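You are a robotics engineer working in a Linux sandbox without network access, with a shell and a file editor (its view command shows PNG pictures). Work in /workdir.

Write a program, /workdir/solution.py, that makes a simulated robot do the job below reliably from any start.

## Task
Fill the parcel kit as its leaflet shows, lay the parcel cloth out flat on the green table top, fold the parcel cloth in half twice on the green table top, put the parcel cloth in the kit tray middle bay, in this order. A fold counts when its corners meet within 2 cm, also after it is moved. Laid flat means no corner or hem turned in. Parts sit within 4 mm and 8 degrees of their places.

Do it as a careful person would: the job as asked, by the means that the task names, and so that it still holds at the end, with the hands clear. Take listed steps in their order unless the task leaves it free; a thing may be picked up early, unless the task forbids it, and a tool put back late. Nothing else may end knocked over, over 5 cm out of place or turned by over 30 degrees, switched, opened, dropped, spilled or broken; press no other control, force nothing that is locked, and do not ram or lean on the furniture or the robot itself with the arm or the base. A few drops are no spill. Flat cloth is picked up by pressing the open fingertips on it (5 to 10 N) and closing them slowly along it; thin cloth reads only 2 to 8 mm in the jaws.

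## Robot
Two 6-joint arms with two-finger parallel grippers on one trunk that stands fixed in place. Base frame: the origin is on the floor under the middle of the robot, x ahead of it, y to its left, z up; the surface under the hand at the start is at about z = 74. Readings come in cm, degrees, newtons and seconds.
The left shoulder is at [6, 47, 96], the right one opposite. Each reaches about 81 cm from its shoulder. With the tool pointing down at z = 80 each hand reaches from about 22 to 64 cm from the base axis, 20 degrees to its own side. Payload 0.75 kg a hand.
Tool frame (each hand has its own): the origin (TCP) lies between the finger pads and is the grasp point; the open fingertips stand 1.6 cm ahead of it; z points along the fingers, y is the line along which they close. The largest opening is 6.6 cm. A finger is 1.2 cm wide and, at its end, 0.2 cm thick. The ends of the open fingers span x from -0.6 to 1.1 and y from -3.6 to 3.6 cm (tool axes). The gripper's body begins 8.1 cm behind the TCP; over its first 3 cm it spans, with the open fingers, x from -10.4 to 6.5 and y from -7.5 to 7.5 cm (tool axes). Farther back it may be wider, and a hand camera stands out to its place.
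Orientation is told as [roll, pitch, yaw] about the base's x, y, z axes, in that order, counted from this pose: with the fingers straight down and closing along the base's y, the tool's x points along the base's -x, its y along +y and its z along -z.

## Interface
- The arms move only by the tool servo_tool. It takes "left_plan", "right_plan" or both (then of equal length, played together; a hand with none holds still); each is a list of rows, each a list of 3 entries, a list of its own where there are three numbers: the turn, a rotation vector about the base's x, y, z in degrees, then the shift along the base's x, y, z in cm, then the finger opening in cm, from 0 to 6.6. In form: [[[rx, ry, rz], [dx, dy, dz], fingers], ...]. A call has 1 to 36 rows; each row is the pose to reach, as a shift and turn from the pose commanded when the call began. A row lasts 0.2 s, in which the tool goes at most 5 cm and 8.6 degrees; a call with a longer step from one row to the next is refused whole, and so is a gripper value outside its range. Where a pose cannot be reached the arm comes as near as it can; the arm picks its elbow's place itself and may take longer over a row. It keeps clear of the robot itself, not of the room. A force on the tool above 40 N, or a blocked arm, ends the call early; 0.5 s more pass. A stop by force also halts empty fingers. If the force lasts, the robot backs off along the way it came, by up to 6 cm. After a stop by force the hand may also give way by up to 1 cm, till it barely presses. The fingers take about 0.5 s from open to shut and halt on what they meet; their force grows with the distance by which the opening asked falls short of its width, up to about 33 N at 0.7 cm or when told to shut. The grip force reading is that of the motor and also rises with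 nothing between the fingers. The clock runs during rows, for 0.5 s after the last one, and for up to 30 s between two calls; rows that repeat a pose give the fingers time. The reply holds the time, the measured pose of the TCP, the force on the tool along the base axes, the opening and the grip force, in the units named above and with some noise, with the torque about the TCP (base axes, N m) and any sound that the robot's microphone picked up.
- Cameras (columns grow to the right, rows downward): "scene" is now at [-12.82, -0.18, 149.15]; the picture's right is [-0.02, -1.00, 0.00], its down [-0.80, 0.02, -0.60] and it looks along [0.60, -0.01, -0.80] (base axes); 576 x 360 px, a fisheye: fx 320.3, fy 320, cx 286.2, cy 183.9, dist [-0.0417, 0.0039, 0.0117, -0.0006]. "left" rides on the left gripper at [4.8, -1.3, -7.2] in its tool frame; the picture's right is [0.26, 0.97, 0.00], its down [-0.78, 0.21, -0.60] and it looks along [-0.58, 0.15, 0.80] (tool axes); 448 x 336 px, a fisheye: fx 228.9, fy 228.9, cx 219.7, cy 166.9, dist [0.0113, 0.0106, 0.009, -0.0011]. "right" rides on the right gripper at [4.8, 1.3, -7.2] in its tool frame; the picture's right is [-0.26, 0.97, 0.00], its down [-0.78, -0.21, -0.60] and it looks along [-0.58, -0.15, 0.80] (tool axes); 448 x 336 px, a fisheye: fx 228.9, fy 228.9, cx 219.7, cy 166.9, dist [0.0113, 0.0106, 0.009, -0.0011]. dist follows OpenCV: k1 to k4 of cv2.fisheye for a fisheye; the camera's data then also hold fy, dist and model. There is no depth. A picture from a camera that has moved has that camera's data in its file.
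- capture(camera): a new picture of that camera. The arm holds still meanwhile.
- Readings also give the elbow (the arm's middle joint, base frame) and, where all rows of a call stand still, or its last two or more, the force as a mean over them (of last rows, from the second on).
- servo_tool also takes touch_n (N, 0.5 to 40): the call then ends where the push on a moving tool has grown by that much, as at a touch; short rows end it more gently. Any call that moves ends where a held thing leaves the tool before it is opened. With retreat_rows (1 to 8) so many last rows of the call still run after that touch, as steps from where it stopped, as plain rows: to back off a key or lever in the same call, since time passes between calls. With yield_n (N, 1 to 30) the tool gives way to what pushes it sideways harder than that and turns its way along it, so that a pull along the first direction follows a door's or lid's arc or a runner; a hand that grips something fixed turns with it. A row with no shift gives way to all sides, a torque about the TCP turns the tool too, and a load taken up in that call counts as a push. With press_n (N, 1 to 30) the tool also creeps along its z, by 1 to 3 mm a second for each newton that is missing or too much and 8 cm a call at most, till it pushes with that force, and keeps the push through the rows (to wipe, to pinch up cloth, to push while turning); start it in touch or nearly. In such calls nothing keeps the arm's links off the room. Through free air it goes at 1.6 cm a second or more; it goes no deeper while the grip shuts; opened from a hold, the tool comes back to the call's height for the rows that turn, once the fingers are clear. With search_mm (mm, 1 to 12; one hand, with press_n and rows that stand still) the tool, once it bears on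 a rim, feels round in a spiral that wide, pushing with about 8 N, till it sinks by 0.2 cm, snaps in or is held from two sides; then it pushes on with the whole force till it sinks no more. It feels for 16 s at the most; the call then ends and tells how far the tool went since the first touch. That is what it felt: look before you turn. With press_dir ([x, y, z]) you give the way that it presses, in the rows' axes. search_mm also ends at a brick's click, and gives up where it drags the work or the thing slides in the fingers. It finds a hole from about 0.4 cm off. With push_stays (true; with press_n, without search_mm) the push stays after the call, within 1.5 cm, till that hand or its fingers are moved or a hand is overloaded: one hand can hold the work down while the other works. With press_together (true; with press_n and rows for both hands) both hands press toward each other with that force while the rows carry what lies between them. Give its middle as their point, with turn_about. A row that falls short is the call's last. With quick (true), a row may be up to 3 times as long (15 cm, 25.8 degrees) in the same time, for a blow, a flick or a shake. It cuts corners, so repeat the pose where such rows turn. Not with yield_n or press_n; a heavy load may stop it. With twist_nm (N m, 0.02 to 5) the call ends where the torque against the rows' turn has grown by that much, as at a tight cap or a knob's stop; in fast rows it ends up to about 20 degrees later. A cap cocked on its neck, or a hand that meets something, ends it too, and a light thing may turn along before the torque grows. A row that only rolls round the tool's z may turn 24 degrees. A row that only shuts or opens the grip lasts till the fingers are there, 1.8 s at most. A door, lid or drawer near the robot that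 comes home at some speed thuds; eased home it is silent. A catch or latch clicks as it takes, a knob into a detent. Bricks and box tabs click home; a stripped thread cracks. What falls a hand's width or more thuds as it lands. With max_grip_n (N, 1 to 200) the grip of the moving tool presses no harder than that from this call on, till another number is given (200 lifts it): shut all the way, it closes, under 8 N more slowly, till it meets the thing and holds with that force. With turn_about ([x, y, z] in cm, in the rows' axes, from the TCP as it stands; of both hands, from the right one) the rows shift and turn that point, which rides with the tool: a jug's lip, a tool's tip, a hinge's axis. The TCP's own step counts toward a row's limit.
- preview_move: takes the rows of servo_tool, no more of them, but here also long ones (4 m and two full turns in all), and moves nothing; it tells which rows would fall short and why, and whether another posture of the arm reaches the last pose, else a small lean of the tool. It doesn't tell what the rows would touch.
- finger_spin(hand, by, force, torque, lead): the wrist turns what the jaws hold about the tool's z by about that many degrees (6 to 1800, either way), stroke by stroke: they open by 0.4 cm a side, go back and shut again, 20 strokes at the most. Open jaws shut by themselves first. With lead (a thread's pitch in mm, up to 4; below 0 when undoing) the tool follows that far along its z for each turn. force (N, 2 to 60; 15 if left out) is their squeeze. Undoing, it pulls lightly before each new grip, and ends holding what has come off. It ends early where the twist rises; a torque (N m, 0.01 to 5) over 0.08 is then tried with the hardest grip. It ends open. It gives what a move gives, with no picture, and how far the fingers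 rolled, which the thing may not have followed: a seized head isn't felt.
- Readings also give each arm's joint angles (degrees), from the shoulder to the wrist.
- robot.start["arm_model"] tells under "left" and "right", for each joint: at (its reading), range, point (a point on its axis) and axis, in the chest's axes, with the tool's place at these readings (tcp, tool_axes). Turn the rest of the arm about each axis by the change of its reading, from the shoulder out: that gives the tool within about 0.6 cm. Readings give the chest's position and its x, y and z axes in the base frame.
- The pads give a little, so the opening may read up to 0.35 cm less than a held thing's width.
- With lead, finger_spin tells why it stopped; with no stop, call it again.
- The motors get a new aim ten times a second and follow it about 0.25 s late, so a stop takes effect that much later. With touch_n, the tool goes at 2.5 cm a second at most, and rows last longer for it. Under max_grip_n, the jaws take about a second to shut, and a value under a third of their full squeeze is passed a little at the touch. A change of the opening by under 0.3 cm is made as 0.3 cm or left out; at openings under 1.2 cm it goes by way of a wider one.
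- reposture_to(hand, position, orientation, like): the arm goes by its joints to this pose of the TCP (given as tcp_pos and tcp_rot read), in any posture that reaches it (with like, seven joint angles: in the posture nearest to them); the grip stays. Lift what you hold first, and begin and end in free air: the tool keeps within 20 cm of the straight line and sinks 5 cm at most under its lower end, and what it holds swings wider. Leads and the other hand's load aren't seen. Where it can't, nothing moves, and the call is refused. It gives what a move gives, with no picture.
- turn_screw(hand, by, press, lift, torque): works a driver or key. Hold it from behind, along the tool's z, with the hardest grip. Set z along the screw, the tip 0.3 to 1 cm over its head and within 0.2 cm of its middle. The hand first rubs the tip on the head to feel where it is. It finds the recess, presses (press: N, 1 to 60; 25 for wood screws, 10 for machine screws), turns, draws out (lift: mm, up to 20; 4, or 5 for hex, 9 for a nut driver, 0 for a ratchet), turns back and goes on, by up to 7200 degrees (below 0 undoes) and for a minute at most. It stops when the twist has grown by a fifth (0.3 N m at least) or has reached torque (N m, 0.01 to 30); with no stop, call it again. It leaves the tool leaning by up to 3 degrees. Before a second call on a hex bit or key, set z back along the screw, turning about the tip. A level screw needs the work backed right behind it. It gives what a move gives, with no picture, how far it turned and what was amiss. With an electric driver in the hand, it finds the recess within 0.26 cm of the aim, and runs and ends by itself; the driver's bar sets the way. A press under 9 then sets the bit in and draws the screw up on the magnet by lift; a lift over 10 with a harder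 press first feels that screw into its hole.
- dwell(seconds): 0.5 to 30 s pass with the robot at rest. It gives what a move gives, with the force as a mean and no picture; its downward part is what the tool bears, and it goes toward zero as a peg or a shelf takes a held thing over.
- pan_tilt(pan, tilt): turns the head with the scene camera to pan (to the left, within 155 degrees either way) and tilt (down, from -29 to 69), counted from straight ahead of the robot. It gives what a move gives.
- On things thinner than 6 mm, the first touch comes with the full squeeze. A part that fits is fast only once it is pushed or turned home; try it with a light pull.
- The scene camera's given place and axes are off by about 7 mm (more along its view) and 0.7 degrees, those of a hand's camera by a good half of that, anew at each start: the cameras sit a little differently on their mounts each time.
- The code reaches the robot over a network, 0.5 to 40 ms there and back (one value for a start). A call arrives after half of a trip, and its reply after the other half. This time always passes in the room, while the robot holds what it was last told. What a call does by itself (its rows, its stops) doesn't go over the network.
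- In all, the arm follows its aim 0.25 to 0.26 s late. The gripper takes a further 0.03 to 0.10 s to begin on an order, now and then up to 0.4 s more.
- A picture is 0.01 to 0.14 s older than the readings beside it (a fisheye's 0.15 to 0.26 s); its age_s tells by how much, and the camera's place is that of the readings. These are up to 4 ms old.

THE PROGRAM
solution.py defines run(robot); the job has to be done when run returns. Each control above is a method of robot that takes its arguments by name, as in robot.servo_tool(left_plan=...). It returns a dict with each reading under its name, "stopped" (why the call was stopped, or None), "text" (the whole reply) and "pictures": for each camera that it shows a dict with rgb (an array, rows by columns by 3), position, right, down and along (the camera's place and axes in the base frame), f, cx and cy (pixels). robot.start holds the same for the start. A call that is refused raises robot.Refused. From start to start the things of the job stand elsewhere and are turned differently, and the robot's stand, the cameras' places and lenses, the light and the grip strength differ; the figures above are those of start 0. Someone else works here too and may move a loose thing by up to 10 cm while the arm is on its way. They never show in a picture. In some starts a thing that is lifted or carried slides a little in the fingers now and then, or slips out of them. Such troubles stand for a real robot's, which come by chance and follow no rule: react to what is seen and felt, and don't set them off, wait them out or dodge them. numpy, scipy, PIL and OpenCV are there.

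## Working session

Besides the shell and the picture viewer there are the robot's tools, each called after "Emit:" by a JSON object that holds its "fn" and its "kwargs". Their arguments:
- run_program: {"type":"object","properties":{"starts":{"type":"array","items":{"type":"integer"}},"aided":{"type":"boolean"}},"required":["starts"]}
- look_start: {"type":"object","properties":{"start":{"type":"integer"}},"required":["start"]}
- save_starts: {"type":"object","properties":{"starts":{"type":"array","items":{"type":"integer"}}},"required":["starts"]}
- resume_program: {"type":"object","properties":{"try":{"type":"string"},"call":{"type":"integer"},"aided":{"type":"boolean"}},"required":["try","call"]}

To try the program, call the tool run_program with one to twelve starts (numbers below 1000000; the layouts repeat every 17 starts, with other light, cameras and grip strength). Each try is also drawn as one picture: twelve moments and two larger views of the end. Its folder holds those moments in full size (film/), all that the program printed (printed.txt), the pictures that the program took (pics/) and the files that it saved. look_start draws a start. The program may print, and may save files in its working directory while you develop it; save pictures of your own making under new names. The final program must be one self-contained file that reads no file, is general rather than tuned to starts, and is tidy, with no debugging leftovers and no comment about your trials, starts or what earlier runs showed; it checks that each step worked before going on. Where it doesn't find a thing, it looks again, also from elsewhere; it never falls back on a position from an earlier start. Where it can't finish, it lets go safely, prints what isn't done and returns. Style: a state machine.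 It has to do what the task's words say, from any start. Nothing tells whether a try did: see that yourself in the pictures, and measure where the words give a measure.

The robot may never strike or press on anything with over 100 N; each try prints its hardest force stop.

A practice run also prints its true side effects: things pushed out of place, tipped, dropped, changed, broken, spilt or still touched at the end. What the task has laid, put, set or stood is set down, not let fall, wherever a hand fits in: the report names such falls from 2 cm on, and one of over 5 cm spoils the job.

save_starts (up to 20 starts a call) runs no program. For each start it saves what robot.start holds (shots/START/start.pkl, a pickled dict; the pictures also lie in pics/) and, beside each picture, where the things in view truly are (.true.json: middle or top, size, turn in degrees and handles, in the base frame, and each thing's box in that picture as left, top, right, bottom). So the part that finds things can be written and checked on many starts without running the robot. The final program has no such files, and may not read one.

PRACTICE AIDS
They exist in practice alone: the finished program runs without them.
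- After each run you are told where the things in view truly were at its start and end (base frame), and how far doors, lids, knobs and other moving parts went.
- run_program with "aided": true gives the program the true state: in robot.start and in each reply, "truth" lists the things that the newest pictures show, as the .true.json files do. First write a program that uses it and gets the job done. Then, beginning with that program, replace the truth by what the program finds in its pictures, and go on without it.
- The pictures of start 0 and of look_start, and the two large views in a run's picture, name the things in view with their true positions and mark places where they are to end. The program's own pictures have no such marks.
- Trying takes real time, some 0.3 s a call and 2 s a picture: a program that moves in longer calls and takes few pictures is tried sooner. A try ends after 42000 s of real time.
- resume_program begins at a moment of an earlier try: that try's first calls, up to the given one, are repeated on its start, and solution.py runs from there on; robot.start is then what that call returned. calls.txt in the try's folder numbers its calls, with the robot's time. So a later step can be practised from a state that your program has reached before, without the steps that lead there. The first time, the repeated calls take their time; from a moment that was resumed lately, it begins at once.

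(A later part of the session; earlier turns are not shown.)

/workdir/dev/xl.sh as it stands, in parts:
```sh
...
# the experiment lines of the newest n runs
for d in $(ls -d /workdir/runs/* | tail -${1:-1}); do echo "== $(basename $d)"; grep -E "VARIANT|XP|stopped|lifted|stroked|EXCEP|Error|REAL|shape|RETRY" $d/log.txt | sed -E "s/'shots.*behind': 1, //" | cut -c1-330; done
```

Emit:
{"fn": "run_program", "kwargs": {"starts": [99,100,101,102,103,104,105,106,107,108,109,110], "aided": true}}

```text
start 99: the program ran to its end; ended at 878 s after 447 calls; force stops 0; side effects: none; picture: runs/025_start99/film.png
truly, at the start (base frame, cm): black foam block middle [33.9, 39.2, 76.0], turned -18.0 degrees; pink foam block middle [40.1, 20.0, 76.0], turned -93.0 degrees; thread reel middle [35.8, 2.8, 77.1], turned 96.0 degrees; gum bottle middle [40.6, -11.8, 77.9], turned 53.0 degrees; gum bottle middle [50.0, -21.5, 77.9], turned 114.0 degrees; thread reel middle [50.4, 6.5, 77.1], turned 137.0 degrees; candle middle [30.2, 11.3, 78.2], turned -57.0 degrees; wax stick middle [29.9, -12.8, 74.8], turned -119.0 degrees; parcel seal middle [26.5, -23.3, 78.2], turned -70.0 degrees; wax stick middle [30.3, -1.2, 74.8], turned -88.0 degrees; candle middle [37.7, -18.5, 78.2], turned -79.0 degrees; parcel cloth middle [45.9, -5.6, 75.7], its own corners [[37.1, -0.6, 74.1], [49.9, 1.9, 75.1], [62.4, -4.8, 74.1], [40.7, -17.6, 74.4]], 31% lying open; green table top top [52.0, -10.0, 74.0], turned -90.0 degrees; kit tray middle bay top [39.0, -43.0, 74.4], turned -90.0 degrees; kit tray middle [39.0, -43.0, 75.5], turned -90.0 degrees; parcel kit leaflet middle [67.7, 24.4, 87.3], turned -91.0 degrees
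truly, at the end (base frame, cm): black foam block middle [38.5, -30.7, 76.4], turned 90.0 degrees; pink foam block middle [38.4, -55.6, 76.4], turned 90.0 degrees; thread reel middle [47.4, -30.8, 77.5], turned 51.0 degrees; gum bottle middle [41.4, -30.7, 78.3], turned 53.0 degrees; gum bottle middle [35.5, -30.8, 78.3], turned 128.0 degrees; thread reel middle [29.4, -30.7, 77.5], turned -163.0 degrees; candle middle [29.1, -55.6, 78.6], turned -160.0 degrees; wax stick middle [43.2, -55.7, 78.9], turned 90.0 degrees; parcel seal middle [38.3, -55.7, 78.6], turned -54.0 degrees; wax stick middle [33.7, -55.6, 78.9], turned 2.0 degrees; candle middle [47.8, -55.5, 78.6], turned -139.0 degrees; parcel cloth middle [39.7, -42.2, 75.0], its own corners [[48.2, -33.9, 74.5], [50.6, -35.4, 74.5], [46.9, -33.8, 76.1], [48.1, -33.7, 75.7]], 25% lying open; green table top top [52.0, -10.0, 74.0], turned -90.0 degrees; kit tray middle bay top [38.4, -43.1, 74.4], turned -90.0 degrees; kit tray middle [38.4, -43.1, 75.5], turned -90.0 degrees; foam corner middle [13.6, 87.0, 75.8], turned -90.0 degrees
the cloth is not flat yet: it measures 24.2 by 19.2 cm
the cloth is not flat yet: it measures 27.3 by 34.1 cm
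the cloth is not flat yet: it measures 26.9 by 35.6 cm
the cloth is not flat yet: it measures 27.9 by 39.8 cm
the cloth is not flat yet: it measures 28.3 by 40.1 cm

start 100: the program ran to its end; ended at 1310 s after 660 calls; force stops 0; side effects: none; picture: runs/025_start100/film.png
truly, at the start (base frame, cm): black foam block middle [33.5, 23.7, 76.0], turned -89.0 degrees; pink foam block middle [33.8, 16.5, 76.0], turned -91.0 degrees; thread reel middle [43.5, 37.5, 77.1], turned -130.0 degrees; gum bottle middle [21.9, 7.8, 77.9], turned -46.0 degrees; gum bottle middle [38.7, -25.7, 77.9], turned 80.0 degrees; thread reel middle [44.3, 1.6, 77.1], turned -8.0 degrees; candle middle [23.2, 2.6, 78.2], turned -62.0 degrees; wax stick middle [20.0, -5.3, 74.8], turned -95.0 degrees; parcel seal middle [45.1, -27.8, 78.2], turned 179.0 degrees; wax stick middle [29.5, -16.0, 74.8], turned -128.0 degrees; candle middle [39.1, -19.0, 78.2], turned -69.0 degrees; parcel cloth middle [43.3, -11.6, 75.9], its own corners [[33.7, -7.9, 74.1], [47.0, -3.4, 74.3], [58.7, -14.0, 74.1], [45.5, -15.8, 75.9]], 26% lying open; green table top top [47.0, -15.0, 74.0], turned -90.0 degrees; kit tray middle bay top [34.0, -48.0, 74.4], turned -90.0 degrees; kit tray middle [34.0, -48.0, 75.5], turned -90.0 degrees; parcel kit leaflet middle [66.9, 27.0, 87.3], turned -90.0 degrees
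truly, at the end (base frame, cm): black foam block middle [33.4, -35.6, 76.4], turned 90.0 degrees; pink foam block middle [33.4, -60.4, 76.4], turned 90.0 degrees; thread reel middle [24.5, -35.6, 77.5], turned 123.0 degrees; gum bottle middle [30.5, -35.6, 78.3], turned -76.0 degrees; gum bottle middle [36.5, -35.5, 78.3], turned 110.0 degrees; thread reel middle [42.5, -35.6, 77.5], turned -24.0 degrees; candle middle [24.1, -60.3, 78.6], turned -167.0 degrees; wax stick middle [28.8, -60.4, 78.9], turned 90.0 degrees; parcel seal middle [33.4, -60.4, 78.6], turned 118.0 degrees; wax stick middle [38.2, -60.4, 78.9], turned -179.0 degrees; candle middle [42.9, -60.4, 78.6], turned -129.0 degrees; parcel cloth middle [34.0, -47.6, 75.1], its own corners [[41.2, -40.2, 74.5], [44.2, -41.6, 74.6], [42.4, -38.8, 75.5], [44.3, -39.2, 75.4]], 26% lying open; green table top top [47.0, -15.0, 74.0], turned -90.0 degrees; kit tray middle bay top [33.5, -48.0, 74.4], turned -90.0 degrees; kit tray middle [33.5, -48.0, 75.5], turned -90.0 degrees; folded orange t-shirt middle [30.1, 84.2, 77.5], turned -89.0 degrees
the cloth is not flat yet: it measures 15.9 by 25.2 cm
the cloth is not flat yet: it measures 25.3 by 39.1 cm
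the cloth is not flat yet: it measures 26.4 by 41.5 cm
the cloth is not flat yet: it measures 28.8 by 39.6 cm
the cloth is not flat yet: it measures 28.5 by 40.7 cm
the cloth is not flat yet: it measures 28.7 by 40.0 cm
the cloth is not flat yet: it measures 28.6 by 38.4 cm
the cloth is not flat yet: it measures 28.2 by 39.7 cm
untuck: a pinch caught no cloth
the cloth is not flat yet: it measures 28.3 by 39.8 cm
the cloth is not flat yet: it measures 28.9 by 39.9 cm
the cloth is not flat yet: a corner is turned in
the cloth is not flat yet: it measures 28.3 by 40.2 cm
the cloth is not flat yet: a corner is turned in
the cloth is not flat yet: it measures 29.2 by 40.4 cm
the cloth is not flat yet: it measures 28.5 by 40.3 cm

start 101: the program ran to its end; ended at 931 s after 474 calls; force stops 0; side effects: none; picture: runs/025_start101/film.png
truly, at the start (base frame, cm): black foam block middle [38.9, 38.5, 76.0], turned 119.0 degrees; pink foam block middle [39.6, 18.9, 76.0], turned -91.0 degrees; thread reel middle [28.8, -19.0, 77.1], turned -137.0 degrees; gum bottle middle [35.3, -15.6, 77.9], turned -76.0 degrees; gum bottle middle [42.1, -21.8, 77.9], turned 29.0 degrees; thread reel middle [51.1, 12.4, 77.1], turned -103.0 degrees; candle middle [39.2, 7.7, 78.2], turned -85.0 degrees; wax stick middle [25.3, 2.3, 74.8], turned -101.0 degrees; parcel seal middle [44.9, 10.1, 78.2], turned 86.0 degrees; wax stick middle [33.5, 4.5, 74.8], turned -89.0 degrees; candle middle [34.9, -9.0, 78.2], turned -121.0 degrees; parcel cloth middle [50.7, -5.8, 75.7], its own corners [[41.7, -1.6, 74.1], [53.7, 2.6, 74.8], [65.0, -8.8, 74.1], [46.8, -19.1, 74.1]], 30% lying open; kit tray middle bay top [39.0, -43.0, 74.4], turned -90.0 degrees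; kit tray middle [39.0, -43.0, 75.5], turned -90.0 degrees; parcel kit leaflet middle [68.6, 26.5, 87.3], turned -87.0 degrees
truly, at the end (base frame, cm): black foam block middle [38.6, -30.4, 76.4], turned -91.0 degrees; pink foam block middle [38.3, -55.6, 76.4], turned -91.0 degrees; thread reel middle [47.7, -30.5, 77.5], turned -167.0 degrees; gum bottle middle [41.6, -30.5, 78.3], turned -106.0 degrees; gum bottle middle [35.6, -30.4, 78.3], turned 13.0 degrees; thread reel middle [29.6, -30.4, 77.5], turned -164.0 degrees; candle middle [47.7, -55.6, 78.6], turned -160.0 degrees; wax stick middle [33.5, -55.5, 78.9], turned -179.0 degrees; parcel seal middle [38.2, -55.6, 78.6], turned 130.0 degrees; wax stick middle [43.1, -55.6, 78.9], turned -1.0 degrees; candle middle [29.0, -55.5, 78.6], turned 163.0 degrees; parcel cloth middle [39.6, -43.1, 75.0], its own corners [[49.6, -36.1, 74.9], [49.9, -36.6, 74.5], [49.2, -37.2, 74.9], [50.5, -38.2, 76.1]], 26% lying open; green table top top [52.0, -10.0, 74.0], turned -90.0 degrees; kit tray middle bay top [38.5, -43.0, 74.4], turned -91.0 degrees; kit tray middle [38.5, -43.0, 75.5], turned -91.0 degrees; foam corner middle [13.6, 87.0, 75.8], turned -90.0 degrees
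the cloth is not flat yet: it measures 21.4 by 23.1 cm
the cloth is not flat yet: it measures 27.5 by 37.3 cm
the cloth is not flat yet: it measures 26.7 by 40.7 cm

start 102: the program ran to its end; ended at 1059 s after 527 calls; force stops 0; side effects: none; picture: runs/025_start102/film.png
truly, at the start (base frame, cm): black foam block middle [31.9, 47.0, 76.0], turned 25.0 degrees; pink foam block middle [37.4, 27.6, 76.0], turned -78.0 degrees; thread reel middle [31.7, 17.3, 77.1], turned -95.0 degrees; gum bottle middle [49.0, -13.1, 77.9], turned -147.0 degrees; gum bottle middle [25.4, 0.3, 77.9], turned 121.0 degrees; thread reel middle [44.3, 42.9, 77.1], turned 8.0 degrees; candle middle [20.9, 21.2, 78.2], turned -86.0 degrees; wax stick middle [23.5, 11.9, 74.8], turned -105.0 degrees; parcel seal middle [37.6, 17.2, 78.2], turned 145.0 degrees; wax stick middle [32.1, -0.3, 74.8], turned -114.0 degrees; candle middle [42.1, -8.7, 78.2], turned -118.0 degrees; parcel cloth middle [46.1, 7.1, 75.7], its own corners [[35.1, 14.5, 74.1], [46.9, 14.5, 74.1], [61.2, 4.0, 74.1], [42.1, -6.3, 74.1]], 32% lying open; green table top top [47.0, 0.0, 74.0], turned -90.0 degrees; kit tray middle bay top [34.0, -33.0, 74.4], turned -90.0 degrees; kit tray middle [34.0, -33.0, 75.5], turned -90.0 degrees; parcel kit leaflet middle [62.1, 37.2, 87.3], turned -89.0 degrees
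truly, at the end (base frame, cm): black foam block middle [33.7, -20.8, 76.4], turned 90.0 degrees; pink foam block middle [33.6, -45.8, 76.4], turned 90.0 degrees; thread reel middle [24.8, -20.7, 77.5], turned -50.0 degrees; gum bottle middle [36.6, -20.8, 78.3], turned -146.0 degrees; gum bottle middle [30.7, -20.8, 78.3], turned 42.0 degrees; thread reel middle [42.8, -20.7, 77.5], turned -80.0 degrees; candle middle [24.2, -45.8, 78.6], turned -51.0 degrees; wax stick middle [29.0, -45.8, 78.9], turned 180.0 degrees; parcel seal middle [33.6, -45.7, 78.6], turned 56.0 degrees; wax stick middle [38.4, -45.8, 78.9], turned 179.0 degrees; candle middle [43.0, -45.8, 78.6], turned -162.0 degrees; parcel cloth middle [35.2, -33.0, 74.9], its own corners [[45.1, -25.6, 74.9], [45.4, -26.4, 74.5], [43.6, -25.5, 74.9], [45.1, -25.7, 75.8]], 26% lying open; green table top top [47.0, 0.0, 74.0], turned -90.0 degrees; kit tray middle bay top [33.7, -33.2, 74.4], turned -90.0 degrees; kit tray middle [33.7, -33.2, 75.5], turned -90.0 degrees
take: a move was stopped: stopped in row 6 (right hand): the held thing left the tool; the commanded pose is now the measured one
take: a move was stopped: stopped in row 5 (right hand): the held thing left the tool; the commanded pose is now the measured one
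the cloth is not flat yet: it measures 23.1 by 25.5 cm
the cloth is not flat yet: it measures 27.4 by 36.3 cm
the cloth is not flat yet: it measures 27.8 by 40.1 cm
the cloth is not flat yet: it measures 28.6 by 39.2 cm
the cloth is not flat yet: it measures 27.9 by 40.0 cm

start 103: the program ran to its end; ended at 1019 s after 521 calls; force stops 0; side effects: none; picture: runs/025_start103/film.png
truly, at the start (base frame, cm): black foam block middle [43.4, 33.8, 76.0], turned 112.0 degrees; pink foam block middle [38.5, 21.0, 76.0], turned -90.0 degrees; thread reel middle [47.9, 7.8, 77.1], turned 174.0 degrees; gum bottle middle [61.9, 2.1, 77.9], turned 175.0 degrees; gum bottle middle [26.3, -19.1, 77.9], turned 176.0 degrees; thread reel middle [35.5, 4.4, 77.1], turned -180.0 degrees; candle middle [48.0, 14.8, 78.2], turned -116.0 degrees; wax stick middle [29.7, -11.0, 74.8], turned -60.0 degrees; parcel seal middle [43.2, -13.5, 78.2], turned -95.0 degrees; wax stick middle [31.2, 2.0, 74.8], turned -93.0 degrees; candle middle [49.1, -23.9, 78.2], turned -61.0 degrees; parcel cloth middle [49.8, -8.8, 75.8], its own corners [[39.7, -5.3, 74.1], [52.9, -4.4, 74.1], [65.2, -11.8, 74.1], [43.9, -18.6, 74.1]], 29% lying open; kit tray middle bay top [39.0, -43.0, 74.4], turned -90.0 degrees; kit tray middle [39.0, -43.0, 75.5], turned -90.0 degrees
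truly, at the end (base frame, cm): black foam block middle [38.4, -30.5, 76.4], turned 90.0 degrees; pink foam block middle [38.4, -55.5, 76.4], turned 90.0 degrees; thread reel middle [47.4, -30.5, 77.5], turned -154.0 degrees; gum bottle middle [41.4, -30.5, 78.3], turned 71.0 degrees; gum bottle middle [35.4, -30.5, 78.3], turned 146.0 degrees; thread reel middle [29.4, -30.6, 77.5], turned 166.0 degrees; candle middle [29.1, -55.5, 78.6], turned 140.0 degrees; wax stick middle [43.2, -55.4, 78.9], turned 0.0 degrees; parcel seal middle [38.3, -55.5, 78.6], turned -64.0 degrees; wax stick middle [33.8, -55.5, 78.9], turned 0.0 degrees; candle middle [47.9, -55.4, 78.6], turned -106.0 degrees; parcel cloth middle [40.1, -43.3, 74.9], its own corners [[49.3, -36.3, 74.5], [49.5, -38.0, 74.6], [48.5, -35.8, 75.0], [50.0, -36.7, 77.5]], 28% lying open; green table top top [52.0, -10.0, 74.0], turned -90.0 degrees; kit tray middle bay top [38.5, -43.0, 74.4], turned -90.0 degrees; kit tray middle [38.5, -43.0, 75.5], turned -90.0 degrees; foam corner middle [13.6, 87.0, 75.8], turned -90.0 degrees
seat: the black foam block is not where it was
the cloth is not flat yet: it measures 25.4 by 17.2 cm
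the cloth is not flat yet: it measures 27.7 by 36.8 cm
the cloth is not flat yet: it measures 28.6 by 38.7 cm
the cloth is not flat yet: it measures 28.4 by 40.0 cm
the cloth is not flat yet: it measures 28.5 by 39.4 cm

start 104: the program ran to its end; ended at 917 s after 461 calls; force stops 0; side effects: none; picture: runs/025_start104/film.png
truly, at the start (base frame, cm): black foam block middle [32.3, 42.1, 76.0], turned 111.0 degrees; pink foam block middle [33.7, 26.3, 76.0], turned -101.0 degrees; thread reel middle [33.6, 12.0, 77.1], turned -100.0 degrees; gum bottle middle [25.6, -10.5, 77.9], turned -49.0 degrees; gum bottle middle [32.4, 3.3, 77.9], turned -4.0 degrees; thread reel middle [40.3, 15.9, 77.1], turned -24.0 degrees; candle middle [33.8, 18.0, 78.2], turned -53.0 degrees; wax stick middle [21.4, 7.4, 74.8], turned -69.0 degrees; parcel seal middle [32.8, -9.0, 78.2], turned -156.0 degrees; wax stick middle [27.4, 7.0, 74.8], turned -98.0 degrees; candle middle [40.1, -18.1, 78.2], turned -63.0 degrees; parcel cloth middle [47.6, -1.3, 75.6], its own corners [[36.9, 3.0, 74.1], [51.6, 6.9, 74.1], [60.7, -6.3, 74.1], [43.6, -14.5, 74.3]], 31% lying open; green table top top [47.0, -5.0, 74.0], turned -90.0 degrees; kit tray middle bay top [34.0, -38.0, 74.4], turned -90.0 degrees; kit tray middle [34.0, -38.0, 75.5], turned -90.0 degrees
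truly, at the end (base frame, cm): black foam block middle [33.6, -25.6, 76.4], turned -90.0 degrees; pink foam block middle [33.5, -50.6, 76.4], turned 90.0 degrees; thread reel middle [42.5, -25.5, 77.5], turned -159.0 degrees; gum bottle middle [36.6, -25.5, 78.3], turned -78.0 degrees; gum bottle middle [30.6, -25.5, 78.3], turned -33.0 degrees; thread reel middle [24.6, -25.6, 77.5], turned -68.0 degrees; candle middle [24.1, -50.5, 78.6], turned -139.0 degrees; wax stick middle [38.1, -50.5, 78.9], turned -178.0 degrees; parcel seal middle [33.4, -50.5, 78.6], turned 144.0 degrees; wax stick middle [28.7, -50.6, 78.9], turned -179.0 degrees; candle middle [42.9, -50.5, 78.6], turned -107.0 degrees; parcel cloth middle [34.9, -38.9, 74.8], its own corners [[45.3, -33.2, 75.0], [46.0, -33.1, 75.6], [44.2, -32.9, 75.9], [45.5, -33.4, 75.7]], 26% lying open; green table top top [47.0, -5.0, 74.0], turned -90.0 degrees; kit tray middle bay top [33.6, -38.0, 74.4], turned -90.0 degrees; kit tray middle [33.6, -38.0, 75.5], turned -90.0 degrees
the cloth is not flat yet: it measures 21.1 by 23.2 cm
the cloth is not flat yet: it measures 27.3 by 38.5 cm
the cloth is not flat yet: it measures 28.6 by 39.8 cm

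start 105: the program ran to its end; ended at 415 s after 199 calls; force stops 0; side effects: none; picture: runs/025_start105/film.png
truly, at the start (base frame, cm): black foam block middle [38.5, 30.0, 76.0], turned -82.0 degrees; pink foam block middle [33.2, 17.3, 76.0], turned -87.0 degrees; thread reel middle [36.3, 5.9, 77.1], turned 78.0 degrees; gum bottle middle [35.8, -22.2, 77.9], turned -14.0 degrees; gum bottle middle [25.3, -24.5, 77.9], turned 9.0 degrees; thread reel middle [50.0, 10.5, 77.1], turned -76.0 degrees; candle middle [24.9, 7.0, 78.2], turned -88.0 degrees; wax stick middle [20.5, -5.8, 74.8], turned -104.0 degrees; parcel seal middle [35.0, -13.2, 78.2], turned -97.0 degrees; wax stick middle [29.3, -1.7, 74.8], turned -125.0 degrees; candle middle [34.7, -28.9, 78.2], turned -58.0 degrees; parcel cloth middle [48.1, -9.7, 75.9], its own corners [[36.3, -4.2, 74.1], [50.5, -5.1, 74.1], [65.4, -6.2, 74.1], [46.7, -25.4, 74.1]], 35% lying open; green table top top [47.0, -15.0, 74.0], turned -90.0 degrees; kit tray middle bay top [34.0, -48.0, 74.4], turned -90.0 degrees; kit tray middle [34.0, -48.0, 75.5], turned -90.0 degrees; parcel kit leaflet middle [63.7, 20.5, 87.3], turned -90.0 degrees
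truly, at the end (base frame, cm): black foam block middle [34.2, -35.6, 77.7], turned 90.0 degrees; pink foam block middle [34.0, -60.5, 76.4], turned 90.0 degrees; thread reel middle [25.2, -35.6, 77.6], turned -32.0 degrees; gum bottle middle [35.8, -22.2, 77.9], turned -14.0 degrees; gum bottle middle [25.3, -24.5, 77.9], turned 9.0 degrees; thread reel middle [54.2, -31.2, 77.1], turned -74.0 degrees; candle middle [24.9, 7.0, 78.2], turned -88.0 degrees; wax stick middle [20.5, -5.8, 74.8], turned -104.0 degrees; parcel seal middle [35.0, -13.2, 78.2], turned -97.0 degrees; wax stick middle [29.3, -1.7, 74.8], turned -125.0 degrees; candle middle [34.7, -28.9, 78.2], turned -58.0 degrees; parcel cloth middle [48.1, -9.7, 75.9], its own corners [[36.3, -4.2, 74.1], [50.5, -5.1, 74.1], [65.4, -6.2, 74.1], [46.7, -25.4, 74.1]], 35% lying open; green table top top [47.0, -15.0, 74.0], turned -90.0 degrees; kit tray middle bay top [34.0, -48.1, 74.4], turned -90.0 degrees; kit tray middle [34.0, -48.1, 75.5], turned -90.0 degrees; folded orange t-shirt middle [30.1, 84.2, 77.5], turned -89.0 degrees
seat: the black foam block is not seen in its place
seat: the black foam block is not where it was
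seat: the black foam block is not where it was
seat: the black foam block is not where it was
Not done: the thread reel is not in its place; the gum bottle is not in its place; the gum bottle is not in its place; the candle is not in its place; the candle is not in its place; the wax stick is not in its place; the wax stick is not in its place; the parcel seal is not in its place; the cloth is not laid flat; its first fold is not made; its second fold is not made; it is not in the middle bay

start 106: the program ran to its end; ended at 902 s after 464 calls; force stops 0; side effects: none; picture: runs/025_start106/film.png
truly, at the start (base frame, cm): black foam block middle [34.6, 28.5, 76.0], turned -29.0 degrees; pink foam block middle [44.1, 10.7, 76.0], turned 91.0 degrees; thread reel middle [36.7, -10.2, 77.1], turned -113.0 degrees; gum bottle middle [24.9, -26.0, 77.9], turned -90.0 degrees; gum bottle middle [37.6, -17.0, 77.9], turned 96.0 degrees; thread reel middle [46.1, -0.2, 77.1], turned 143.0 degrees; candle middle [31.5, 3.2, 78.2], turned -71.0 degrees; wax stick middle [28.0, -5.2, 74.8], turned -84.0 degrees; parcel seal middle [44.0, -33.3, 78.2], turned 18.0 degrees; wax stick middle [30.2, -17.0, 74.8], turned -86.0 degrees; candle middle [36.1, -27.7, 78.2], turned -84.0 degrees; parcel cloth middle [53.4, -18.7, 75.8], its own corners [[43.5, -16.7, 74.1], [53.2, -10.1, 74.1], [69.5, -18.0, 74.1], [50.0, -32.6, 74.2]], 32% lying open; green table top top [52.0, -20.0, 74.0], turned -90.0 degrees; kit tray middle bay top [39.0, -53.0, 74.4], turned -90.0 degrees; kit tray middle [39.0, -53.0, 75.5], turned -90.0 degrees; parcel kit leaflet middle [68.7, 14.4, 87.3], turned -92.0 degrees
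truly, at the end (base frame, cm): black foam block middle [38.6, -40.7, 76.4], turned 90.0 degrees; pink foam block middle [38.7, -65.7, 76.4], turned -90.0 degrees; thread reel middle [47.5, -40.7, 77.5], turned -158.0 degrees; gum bottle middle [41.5, -40.7, 78.3], turned -89.0 degrees; gum bottle middle [35.6, -40.6, 78.3], turned 68.0 degrees; thread reel middle [29.5, -40.8, 77.5], turned 129.0 degrees; candle middle [29.3, -65.7, 78.6], turned -175.0 degrees; wax stick middle [34.0, -65.8, 78.9], turned 1.0 degrees; parcel seal middle [38.6, -65.6, 78.6], turned -42.0 degrees; wax stick middle [43.4, -65.7, 78.9], turned -90.0 degrees; candle middle [48.1, -65.7, 78.6], turned -143.0 degrees; parcel cloth middle [39.2, -52.9, 75.0], its own corners [[47.4, -45.1, 74.6], [50.0, -46.6, 74.5], [47.6, -44.7, 75.6], [48.9, -45.1, 75.6]], 25% lying open; green table top top [52.0, -20.0, 74.0], turned -90.0 degrees; kit tray middle bay top [38.7, -53.1, 74.4], turned -90.0 degrees; kit tray middle [38.7, -53.1, 75.5], turned -90.0 degrees; foam corner middle [13.6, 77.0, 75.8], turned -90.0 degrees
the cloth is not flat yet: it measures 24.4 by 21.4 cm
the cloth is not flat yet: it measures 28.2 by 38.4 cm
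the cloth is not flat yet: it measures 28.3 by 40.7 cm
the cloth is not flat yet: it measures 28.6 by 40.4 cm

start 107: the program ran to its end; ended at 1038 s after 542 calls; force stops 0; side effects: none; picture: runs/025_start107/film.png
truly, at the start (base frame, cm): black foam block middle [33.0, 23.9, 76.0], turned -80.0 degrees; pink foam block middle [32.8, 12.7, 76.0], turned -84.0 degrees; thread reel middle [30.7, 2.5, 77.1], turned 83.0 degrees; gum bottle middle [22.6, -16.5, 77.9], turned -58.0 degrees; gum bottle middle [24.3, -25.6, 77.9], turned 27.0 degrees; thread reel middle [37.9, 34.9, 77.1], turned 47.0 degrees; candle middle [27.1, -5.0, 78.2], turned -80.0 degrees; wax stick middle [20.2, -2.3, 74.8], turned -81.0 degrees; parcel seal middle [38.4, -29.4, 78.2], turned 10.0 degrees; wax stick middle [32.7, -18.0, 74.8], turned -103.0 degrees; candle middle [28.3, -17.1, 78.2], turned -99.0 degrees; parcel cloth middle [46.9, -6.4, 76.0], its own corners [[37.2, -3.4, 74.1], [48.6, 1.3, 75.8], [61.5, -9.3, 74.1], [43.2, -18.3, 74.1]], 27% lying open; green table top top [47.0, -15.0, 74.0], turned -90.0 degrees; kit tray middle bay top [34.0, -48.0, 74.4], turned -90.0 degrees; kit tray middle [34.0, -48.0, 75.5], turned -90.0 degrees; parcel kit leaflet middle [59.1, 18.5, 87.3], turned -94.0 degrees
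truly, at the end (base frame, cm): black foam block middle [33.4, -35.7, 76.4], turned 88.0 degrees; pink foam block middle [32.8, -60.5, 76.4], turned 88.0 degrees; thread reel middle [24.4, -35.4, 77.5], turned 52.0 degrees; gum bottle middle [36.4, -35.8, 78.3], turned -75.0 degrees; gum bottle middle [30.4, -35.6, 78.3], turned -5.0 degrees; thread reel middle [42.4, -35.9, 77.5], turned -46.0 degrees; candle middle [23.4, -60.2, 78.6], turned 173.0 degrees; wax stick middle [28.1, -60.4, 78.9], turned -92.0 degrees; parcel seal middle [32.9, -60.4, 78.6], turned -51.0 degrees; wax stick middle [37.4, -60.7, 78.9], turned 0.0 degrees; candle middle [42.2, -60.7, 78.6], turned -176.0 degrees; parcel cloth middle [33.6, -48.5, 74.9], its own corners [[44.1, -42.6, 74.7], [44.6, -43.1, 74.5], [42.9, -41.9, 76.1], [43.8, -42.1, 75.6]], 25% lying open; green table top top [47.0, -15.0, 74.0], turned -90.0 degrees; kit tray middle bay top [33.1, -48.1, 74.4], turned -92.0 degrees; kit tray middle [33.1, -48.1, 75.5], turned -92.0 degrees; folded orange t-shirt middle [30.1, 84.2, 77.5], turned -89.0 degrees
seat: the black foam block is not seen in its place
the cloth is not flat yet: it measures 25.7 by 18.0 cm
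the cloth is not flat yet: it measures 27.4 by 36.9 cm
the cloth is not flat yet: it measures 28.4 by 40.3 cm
pull: the cloth has been moved
the cloth is not flat yet: a side is not straight
pull: a move was stopped: the arm fell short
the cloth is not flat yet: it measures 28.8 by 40.9 cm
the cloth is not flat yet: it measures 28.5 by 38.7 cm

start 108: the program ran to its end; ended at 998 s after 507 calls; force stops 0; side effects: none; picture: runs/025_start108/film.png
truly, at the start (base frame, cm): black foam block middle [35.0, 28.9, 76.0], turned -90.0 degrees; pink foam block middle [36.2, 20.6, 76.0], turned -90.0 degrees; thread reel middle [30.2, 9.5, 77.1], turned 5.0 degrees; gum bottle middle [37.3, -2.6, 77.9], turned -96.0 degrees; gum bottle middle [34.2, -12.4, 77.9], turned -114.0 degrees; thread reel middle [43.5, 13.3, 77.1], turned 149.0 degrees; candle middle [40.0, 5.7, 78.2], turned -70.0 degrees; wax stick middle [26.4, -4.1, 74.8], turned -55.0 degrees; parcel seal middle [25.0, -13.8, 78.2], turned -7.0 degrees; wax stick middle [32.9, -0.4, 74.8], turned -92.0 degrees; candle middle [41.2, -16.3, 78.2], turned -77.0 degrees; parcel cloth middle [49.4, -9.0, 75.7], its own corners [[41.0, -3.5, 74.1], [54.0, -3.9, 74.2], [65.0, -10.4, 74.1], [43.3, -20.0, 74.1]], 30% lying open; green table top top [52.0, -10.0, 74.0], turned -90.0 degrees; kit tray middle bay top [39.0, -43.0, 74.4], turned -90.0 degrees; kit tray middle [39.0, -43.0, 75.5], turned -90.0 degrees
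truly, at the end (base frame, cm): black foam block middle [38.4, -30.7, 76.4], turned 90.0 degrees; pink foam block middle [38.6, -55.7, 76.4], turned 90.0 degrees; thread reel middle [29.5, -30.8, 77.5], turned -24.0 degrees; gum bottle middle [41.5, -30.7, 78.3], turned -137.0 degrees; gum bottle middle [35.4, -30.7, 78.3], turned -159.0 degrees; thread reel middle [47.5, -30.7, 77.5], turned 76.0 degrees; candle middle [29.3, -55.7, 78.6], turned -175.0 degrees; wax stick middle [43.4, -55.5, 78.9], turned 90.0 degrees; parcel seal middle [38.5, -55.7, 78.6], turned -81.0 degrees; wax stick middle [33.9, -55.6, 78.9], turned -179.0 degrees; candle middle [48.1, -55.5, 78.6], turned -129.0 degrees; parcel cloth middle [39.6, -43.0, 74.9], its own corners [[48.7, -33.8, 74.5], [50.3, -36.9, 74.9], [37.6, -49.1, 75.0], [48.8, -35.5, 76.5]], 27% lying open; green table top top [52.0, -10.0, 74.0], turned -90.0 degrees; kit tray middle bay top [38.6, -43.1, 74.4], turned -90.0 degrees; kit tray middle [38.6, -43.1, 75.5], turned -90.0 degrees; foam corner middle [13.6, 87.0, 75.8], turned -90.0 degrees
seat: the black foam block is not seen in its place
take: a move was stopped: stopped in row 6 (right hand): the held thing left the tool; the commanded pose is now the measured one
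the cloth is not flat yet: it measures 26.2 by 19.0 cm
the cloth is not flat yet: it measures 27.5 by 37.3 cm
the cloth is not flat yet: it measures 28.0 by 38.5 cm
the cloth is not flat yet: it measures 28.1 by 39.4 cm

start 109: the program ran to its end; ended at 990 s after 500 calls; force stops 0; side effects: none; picture: runs/025_start109/film.png
truly, at the start (base frame, cm): black foam block middle [29.1, 43.4, 76.0], turned -23.0 degrees; pink foam block middle [34.2, 25.1, 76.0], turned -90.0 degrees; thread reel middle [40.8, 12.4, 77.1], turned 98.0 degrees; gum bottle middle [24.6, -5.7, 77.9], turned -103.0 degrees; gum bottle middle [32.5, 9.8, 77.9], turned 120.0 degrees; thread reel middle [59.7, 11.7, 77.1], turned 127.0 degrees; candle middle [33.5, 19.4, 78.2], turned -105.0 degrees; wax stick middle [33.8, -7.0, 74.8], turned -110.0 degrees; parcel seal middle [28.1, -11.7, 78.2], turned -44.0 degrees; wax stick middle [26.3, 6.8, 74.8], turned -66.0 degrees; candle middle [37.6, -15.5, 78.2], turned -77.0 degrees; parcel cloth middle [48.6, -4.1, 75.6], its own corners [[37.7, 1.0, 74.1], [50.1, 1.9, 74.4], [61.8, -9.3, 74.1], [43.9, -18.6, 74.1]], 32% lying open; kit tray middle bay top [34.0, -38.0, 74.4], turned -90.0 degrees; kit tray middle [34.0, -38.0, 75.5], turned -90.0 degrees
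truly, at the end (base frame, cm): black foam block middle [33.6, -25.8, 76.4], turned 89.0 degrees; pink foam block middle [33.2, -50.6, 76.4], turned 89.0 degrees; thread reel middle [42.7, -26.1, 77.5], turned 36.0 degrees; gum bottle middle [36.6, -25.9, 78.3], turned -104.0 degrees; gum bottle middle [30.6, -25.9, 78.3], turned 74.0 degrees; thread reel middle [24.7, -25.7, 77.5], turned 64.0 degrees; candle middle [23.9, -50.6, 78.6], turned 180.0 degrees; wax stick middle [38.0, -50.8, 78.9], turned -180.0 degrees; parcel seal middle [33.2, -50.6, 78.6], turned -105.0 degrees; wax stick middle [28.5, -50.6, 78.9], turned 89.0 degrees; candle middle [42.7, -50.8, 78.6], turned -124.0 degrees; parcel cloth middle [34.5, -38.6, 74.9], its own corners [[43.6, -34.0, 74.6], [44.5, -34.8, 74.5], [44.5, -30.1, 75.5], [45.8, -30.3, 75.3]], 29% lying open; green table top top [47.0, -5.0, 74.0], turned -90.0 degrees; kit tray middle bay top [33.5, -38.2, 74.4], turned -91.0 degrees; kit tray middle [33.5, -38.2, 75.5], turned -91.0 degrees
the cloth is not flat yet: it measures 27.0 by 21.0 cm
the cloth is not flat yet: it measures 27.2 by 38.3 cm
the cloth is not flat yet: it measures 27.8 by 40.8 cm
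the cloth is not flat yet: it measures 28.2 by 38.5 cm
the cloth is not flat yet: it measures 28.3 by 40.3 cm

start 110: the program ran to its end; ended at 1289 s after 667 calls; force stops 1, the hardest at 40 N; side effects: none; picture: runs/025_start110/film.png
truly, at the start (base frame, cm): black foam block middle [35.0, 38.0, 76.0], turned 32.0 degrees; pink foam block middle [38.5, 21.0, 76.0], turned -90.0 degrees; thread reel middle [27.2, 12.9, 77.1], turned 141.0 degrees; gum bottle middle [38.2, -13.3, 77.9], turned 168.0 degrees; gum bottle middle [37.3, -5.2, 77.9], turned 167.0 degrees; thread reel middle [35.9, 1.5, 77.1], turned 98.0 degrees; candle middle [45.5, 5.7, 78.2], turned -79.0 degrees; wax stick middle [30.3, -12.7, 74.8], turned -109.0 degrees; parcel seal middle [55.1, -20.5, 78.2], turned -175.0 degrees; wax stick middle [29.9, 2.7, 74.8], turned -86.0 degrees; candle middle [40.1, -20.9, 78.2], turned -104.0 degrees; parcel cloth middle [52.0, -4.3, 75.8], its own corners [[41.2, 0.7, 74.1], [51.9, 5.8, 74.3], [65.0, -7.2, 74.1], [47.4, -17.0, 74.1]], 34% lying open; green table top top [52.0, -10.0, 74.0], turned -90.0 degrees; kit tray middle bay top [39.0, -43.0, 74.4], turned -90.0 degrees; kit tray middle [39.0, -43.0, 75.5], turned -90.0 degrees; parcel kit leaflet middle [64.7, 27.3, 87.3], turned -96.0 degrees
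truly, at the end (base frame, cm): black foam block middle [38.4, -30.6, 76.4], turned 90.0 degrees; pink foam block middle [38.1, -55.7, 76.4], turned 90.0 degrees; thread reel middle [47.4, -30.7, 77.5], turned 95.0 degrees; gum bottle middle [35.5, -30.7, 78.3], turned 137.0 degrees; gum bottle middle [41.4, -30.6, 78.3], turned 122.0 degrees; thread reel middle [29.4, -30.5, 77.5], turned 67.0 degrees; candle middle [28.8, -55.5, 78.6], turned 154.0 degrees; wax stick middle [42.8, -55.6, 78.9], turned -179.0 degrees; parcel seal middle [38.2, -55.6, 78.6], turned 138.0 degrees; wax stick middle [33.4, -55.6, 78.9], turned -180.0 degrees; candle middle [47.6, -55.7, 78.6], turned -151.0 degrees; parcel cloth middle [38.6, 4.4, 74.4], its own corners [[25.5, -10.9, 75.2], [25.8, 15.0, 74.3], [53.6, 19.4, 74.1], [56.3, -7.0, 77.1]], 73% lying open; green table top top [52.0, -10.0, 74.0], turned -90.0 degrees; kit tray middle bay top [38.3, -43.1, 74.4], turned -91.0 degrees; parcel kit leaflet middle [64.7, 27.3, 87.3], turned -96.0 degrees; kit tray middle [38.3, -43.1, 75.5], turned -91.0 degrees
the cloth is not flat yet: it measures 26.1 by 23.3 cm
the cloth is not flat yet: it measures 27.3 by 38.5 cm
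the cloth is not flat yet: it measures 28.7 by 40.1 cm
the cloth is not flat yet: a side is not straight
fold over: a move was stopped: stopped in row 5 (right hand): the force on the tool passed its limit at 40 N (the readings are from after the stop); the commanded pose is now the measured one
the hands do not reach the end of the folded cloth
the cloth is not flat yet: it measures 19.7 by 34.2 cm
the cloth is not flat yet: it measures 24.8 by 40.0 cm
the cloth is not flat yet: it measures 27.6 by 39.9 cm
the cloth is not flat yet: it measures 26.0 by 37.7 cm
the cloth is not flat yet: a side is not straight
the cloth is not flat yet: it measures 27.3 by 39.8 cm
the cloth is not flat yet: it measures 29.9 by 29.2 cm
the cloth is not flat yet: it measures 28.2 by 29.8 cm
the cloth is not flat yet: it measures 30.6 by 29.9 cm
the cloth is not flat yet: it measures 35.0 by 28.4 cm
```

```bash
cd /workdir; cp -r src src_025; for s in 99 100 101 102 103 104 106 107 108 109 110; do echo "== $s $(grep -h 'XP VARIANT' runs/025_start$s/log.txt | cut -d' ' -f5-) $(grep 'REAL MIN' runs/025_start$s/log.txt)"; grep -h 'XP verdict 0' runs/025_start$s/log.txt | sed -E "s/it measures //; s/ cm//; s/XP verdict 0//; s/\(draw out.*(pull|untuck|spread)\)/\1/; s/, /,/g" | cut -c1-190 | tail -n +3; done
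```

```text
== 99 {'first': 1, 'tow': [(-13, 7.5), (-6, 7), (0, 5.5), (4, 3.8), (6.3, 1.8)]} [447 878] REAL MIN 58.67 cpu 89.83
[317 618]  26.9 by 35.6 | worst 12.2 ((10.00 7.00) (2.30 3.20) (-1.10 -0.10) (1.30 3.30)) z (0.20 2.40 0.10 0.10) open 0.75 pull
[330 644]  27.9 by 39.8 | worst 7.4 ((2.70 -1.20) (3.60 1.10) (-0.90 -0.10) (1.70 7.20)) z (0.10 1.30 0.10 0.10) open 0.78 pull
[343 669]  28.3 by 40.1 | worst 2.1 ((0.90 1.90) (-0.30 -0.10) (0.20 0.40) (-0.20 -0.50)) z (0.40 0.10 0.10 0.10) open 0.94 pull
[356 695]  None | worst 0.6 ((0.10 -0.30) (0.50 0.20) (-0.30 -0.50) (0.10 0.40)) z (0.40 0.10 0.10 0.10) open 0.97 pull
== 100 {'first': 0, 'tow': [(-13, 7.5), (-6, 7), (0, 5.5), (4, 3.8), (6.3, 1.8)]} [660 1310] REAL MIN 93.52 cpu 131.01
[354 691]  26.4 by 41.5 | worst 12.1 ((3.70 -0.20) (10.10 5.10) (1.90 -3.90) (8.30 8.80)) z (0.20 0.10 0.10 0.30) open 0.71 pull
[367 718]  28.8 by 39.6 | worst 11.8 ((1.10 1.00) (0.40 -0.10) (0.70 0.80) (7.60 9.00)) z (0.20 0.10 0.10 0.30) open 0.90 pull
[384 759]  28.5 by 40.7 | worst 19.2 ((0.60 0.90) (-0.10 -0.30) (0.60 0.60) (12.80 14.30)) z (0.20 0.10 0.10 1.00) open 0.87 untuck
[397 784]  28.7 by 40.0 | worst 14.6 ((0.90 1.00) (0.10 -0.20) (0.70 0.80) (9.20 11.30)) z (0.20 0.10 0.10 0.20) open 0.89 pull
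[415 822]  28.6 by 38.4 | worst 22.1 ((0.80 1.40) (-0.20 -0.60) (1.00 0.80) (13.30 17.60)) z (0.20 0.10 0.10 0.20) open 0.81 untuck
[428 849]  28.2 by 39.7 | worst 18.7 ((0.70 1.30) (-0.20 -0.40) (0.90 0.90) (11.40 14.80)) z (0.20 0.10 0.10 0.20) open 0.85 pull
[466 923]  28.3 by 39.8 | worst 18.7 ((0.70 1.30) (-0.20 -0.40) (0.90 0.90) (11.50 14.70)) z (0.20 0.10 0.10 0.20) open 0.85 untuck
[479 948]  28.9 by 39.9 | worst 12.2 ((0.70 1.30) (-0.20 -0.30) (0.90 0.90) (8.90 8.40)) z (0.20 0.10 0.10 0.20) open 0.89 pull
[492 973]  a corner is turned in | worst 12.8 ((-0.20 -0.30) (0.10 0.00) (-0.20 -0.30) (9.80 8.30)) z (0.10 0.10 0.10 0.20) open 0.95 pull
[505 998]  28.3 by 40.2 | worst 7.3 ((0.50 1.00) (-0.20 -0.40) (0.70 0.60) (6.80 2.40)) z (0.20 0.10 0.10 0.70) open 0.92 pull
[518 1023]  a corner is turned in | worst 9.9 ((-0.10 -0.30) (0.10 -0.00) (-0.20 -0.30) (8.70 4.90)) z (0.20 0.10 0.10 0.20) open 0.96 pull
[546 1086]  29.2 by 40.4 | worst 1.4 ((0.20 -0.00) (0.00 1.40) (0.20 0.30) (0.10 -0.30)) z (0.20 0.10 1.10 0.10) open 0.97 spread
[559 1111]  28.5 by 40.3 | worst 1.6 ((0.10 -0.60) (0.50 0.40) (-0.50 -0.20) (0.20 1.60)) z (0.10 0.10 0.60 0.10) open 0.94 pull
[572 1136]  None | worst 0.5 ((0.10 0.40) (-0.30 -0.40) (0.00 0.20) (-0.40 -0.20)) z (0.30 0.30 0.70 0.10) open 0.98 pull
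== 101 {'first': 0, 'tow': [(-13, 9), (-7, 10.5), (-1, 9.5), (4, 5), (6.3, 1.8)]} [474 931] REAL MIN 65.67 cpu 85.08
[336 665]  26.7 by 40.7 | worst 17.1 ((-0.60 1.20) (15.80 6.40) (-0.30 -0.90) (0.40 2.10)) z (0.30 0.10 0.10 0.10) open 0.66 pull
[349 692]  None | worst 0.5 ((0.20 0.50) (-0.20 -0.50) (0.00 0.10) (-0.30 -0.00)) z (0.50 0.10 0.10 0.10) open 0.99 pull
== 102 {'first': 0, 'tow': [(-13, 9), (-7, 10.5), (-1, 9.5), (4, 5), (6.3, 1.8)]} [527 1059] REAL MIN 67.04 cpu 92.09
[396 790]  27.8 by 40.1 | worst 10.9 ((-0.50 -0.00) (7.80 7.70) (-0.20 -0.70) (0.30 0.60)) z (0.30 0.10 0.10 0.10) open 0.84 pull
[409 814]  28.6 by 39.2 | worst 5.1 ((-0.20 -0.30) (1.30 2.20) (-1.50 4.90) (1.50 1.90)) z (0.60 0.10 0.10 0.10) open 0.91 pull
[425 846]  27.9 by 40.0 | worst 2.3 ((0.10 -0.60) (0.60 0.30) (-0.40 -0.20) (0.40 2.30)) z (0.20 0.10 0.10 0.10) open 0.92 pull
[438 871]  None | worst 0.6 ((0.00 0.30) (-0.30 -0.50) (0.00 0.10) (-0.30 -0.30)) z (0.70 0.10 0.10 0.10) open 0.99 pull
== 103 {'first': 1, 'tow': [(-13, 7), (-8, 5.5), (-3, 2.6), (2, 1.6), (6.3, 1.6)]} [521 1019] REAL MIN 67.87 cpu 93.27
[386 740]  28.6 by 38.7 | worst 6.1 ((2.80 5.40) (1.80 2.50) (0.40 3.90) (-0.50 4.00)) z (0.30 0.10 0.10 0.10) open 0.85 pull
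[399 767]  28.4 by 40.0 | worst 2.2 ((-0.00 -0.40) (1.30 1.80) (-0.60 -0.10) (0.80 1.50)) z (0.30 0.10 0.10 0.10) open 0.93 pull
[416 805]  28.5 by 39.4 | worst 7.6 ((0.30 0.20) (4.80 5.90) (0.00 0.50) (-0.30 -0.30)) z (0.30 0.10 0.10 0.10) open 0.88 untuck
[429 832]  None | worst 0.6 ((0.20 0.60) (-0.40 -0.40) (0.20 0.40) (-0.40 -0.30)) z (0.50 0.10 0.10 0.10) open 0.98 pull
== 104 {'first': 0, 'tow': [(-13, 7.5), (-6, 7), (0, 5.5), (4, 3.8), (6.3, 1.8)]} [461 917] REAL MIN 56.64 cpu 76.92
[359 709]  28.6 by 39.8 | worst 9.8 ((-0.70 0.60) (9.20 3.40) (-0.30 -0.90) (0.40 1.60)) z (0.10 0.10 0.10 0.30) open 0.84 pull
[372 734]  None | worst 0.4 ((0.10 0.00) (-0.10 -0.30) (-0.00 0.00) (-0.30 -0.30)) z (0.10 0.10 0.10 0.30) open 0.99 pull
== 106 {'first': 1, 'tow': [(-13, 9), (-7, 10.5), (-1, 9.5), (4, 5), (6.3, 1.8)]} [464 902] REAL MIN 66.84 cpu 111.39
[345 669]  28.3 by 40.7 | worst 7.1 ((3.50 6.20) (-0.20 -0.20) (0.00 0.00) (-0.20 -0.30)) z (0.20 0.10 0.10 0.20) open 0.87 pull
[358 694]  28.6 by 40.4 | worst 1.7 ((0.10 -0.30) (0.40 0.00) (-0.20 -0.30) (0.20 1.70)) z (0.30 0.10 0.10 0.20) open 0.94 pull
[371 719]  None | worst 0.6 ((0.00 -0.10) (-0.30 -0.50) (-0.10 0.00) (-0.10 -0.10)) z (0.30 0.10 0.10 0.20) open 1.00 pull
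== 107 {'first': 1, 'tow': [(-13, 9), (-7, 10.5), (-1, 9.5), (4, 5), (6.3, 1.8)]} [542 1038] REAL MIN 69.33 cpu 101.78
[361 687]  28.4 by 40.3 | worst 10.0 ((4.30 9.00) (-0.20 -0.30) (-0.20 -0.00) (-0.30 -0.30)) z (0.10 0.10 0.10 0.10) open 0.87 pull
[382 726]  a side is not straight | worst 10.0 ((4.30 9.00) (-0.20 -0.30) (-0.20 -0.00) (-0.30 -0.30)) z (0.10 0.10 0.10 0.10) open 0.87 pull
[399 756]  28.8 by 40.9 | worst 10.0 ((4.30 9.00) (-0.20 -0.30) (-0.20 -0.00) (-0.30 -0.30)) z (0.10 0.10 0.10 0.10) open 0.87 pull
[418 788]  28.5 by 38.7 | worst 3.9 ((0.90 3.60) (1.10 0.20) (-0.20 -0.10) (0.00 3.90)) z (0.10 0.10 0.10 0.10) open 0.82 pull
[447 854]  None | worst 1.0 ((0.10 -0.00) (0.80 0.60) (-0.00 0.10) (-0.10 -0.10)) z (0.10 0.10 0.60 0.10) open 0.97 spread
== 108 {'first': 1, 'tow': [(-13, 7.5), (-6, 7), (0, 5.5), (4, 3.8), (6.3, 1.8)]} [507 998] REAL MIN 64.39 cpu 97.46
[378 750]  28.0 by 38.5 | worst 6.0 ((2.90 5.30) (1.60 2.40) (0.50 4.20) (-0.80 3.50)) z (0.20 0.10 0.10 0.10) open 0.82 pull
[391 775]  28.1 by 39.4 | worst 3.5 ((0.10 -0.20) (0.20 0.10) (-0.10 -0.00) (0.60 3.50)) z (0.20 0.10 0.10 0.10) open 0.86 pull
[404 800]  None | worst 0.8 ((0.10 0.10) (-0.40 -0.70) (0.00 0.20) (-0.10 -0.10)) z (0.30 0.10 0.10 0.10) open 0.98 pull
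== 109 {'first': 0, 'tow': [(-13, 7), (-8, 5.5), (-3, 2.6), (2, 1.6), (6.3, 1.6)]} [500 990] REAL MIN 68.66 cpu 93.52
[355 705]  27.8 by 40.8 | worst 14.5 ((-0.30 0.30) (11.30 9.00) (-0.20 -0.40) (0.10 0.80)) z (0.20 0.50 0.10 0.10) open 0.75 pull
[369 734]  28.2 by 38.5 | worst 3.5 ((1.90 0.30) (2.00 2.90) (-0.10 2.80) (-0.00 0.40)) z (0.40 0.10 0.10 0.10) open 0.87 pull
[383 762]  28.3 by 40.3 | worst 1.6 ((0.10 -0.60) (0.50 0.30) (-0.40 -0.20) (0.50 1.60)) z (0.20 0.10 0.10 0.10) open 0.94 pull
[396 789]  None | worst 0.4 ((-0.00 -0.00) (-0.20 -0.40) (-0.10 -0.10) (-0.20 -0.30)) z (0.50 0.10 0.10 0.10) open 1.00 pull
== 110 {'first': 0, 'tow': [(-13, 7), (-8, 5.5), (-3, 2.6), (2, 1.6), (6.3, 1.6)]} [667 1289] REAL MIN 97.07 cpu 166.57
[348 651]  28.7 by 40.1 | worst 13.9 ((-0.40 0.70) (12.50 6.10) (0.00 -0.50) (0.40 1.30)) z (0.20 0.10 0.10 0.10) open 0.78 pull
[367 683]  a side is not straight | worst 0.5 ((0.20 -0.00) (-0.10 -0.30) (0.00 0.10) (-0.30 -0.40)) z (0.40 0.10 0.10 0.10) open 0.99 pull
[386 714]  None | worst 0.6 ((0.00 -0.10) (0.10 0.10) (-0.30 -0.50) (0.10 0.00)) z (0.30 0.10 0.10 0.10) open 0.99 pull
[457 857]  19.7 by 34.2 | worst 18.1 ((14.70 9.70) (14.80 10.50) (11.80 10.40) (11.90 9.80)) z (0.10 0.30 0.60 0.10) open 0.40 pull
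[492 923]  24.8 by 40.0 | worst 14.4 ((12.90 0.70) (14.20 2.30) (0.60 0.40) (1.90 2.60)) z (0.20 0.50 0.10 3.00) open 0.61 spread
[505 949]  27.6 by 39.9 | worst 18.0 ((17.30 4.90) (0.30 0.90) (0.80 0.50) (1.10 0.40)) z (0.10 0.50 0.10 2.80) open 0.69 pull
[518 977]  26.0 by 37.7 | worst 14.0 ((13.80 2.60) (2.30 2.90) (-0.60 -0.40) (1.70 3.30)) z (0.10 0.30 0.10 2.60) open 0.66 pull
[531 1002]  a side is not straight | worst 10.9 ((10.50 3.00) (0.20 0.40) (0.50 0.10) (0.70 0.30)) z (0.20 0.20 0.10 2.90) open 0.82 pull
[547 1032]  27.3 by 39.8 | worst 6.2 ((-0.20 0.60) (6.10 1.40) (0.60 -0.30) (0.70 0.80)) z (0.10 0.30 0.10 2.80) open 0.85 pull
[580 1095]  29.9 by 29.2 | worst 9.2 ((0.80 4.80) (3.20 7.40) (1.50 4.00) (4.00 8.30)) z (0.70 0.10 0.10 0.20) open 0.67 spread
[614 1177]  28.2 by 29.8 | worst 8.5 ((2.10 5.60) (3.50 7.80) (0.10 5.80) (1.50 7.50)) z (1.30 0.10 0.10 2.90) open 0.65 spread
[647 1258]  30.6 by 29.9 | worst 9.8 ((2.10 3.60) (4.40 8.70) (-0.20 5.40) (2.10 6.90)) z (1.50 1.20 0.10 3.00) open 0.71 spread
[667 1289]  35.0 by 28.4 | worst 7.7 ((1.20 4.30) (2.30 7.30) (0.80 5.80) (1.90 5.80)) z (1.20 0.30 0.10 3.10) open 0.73 pull
```

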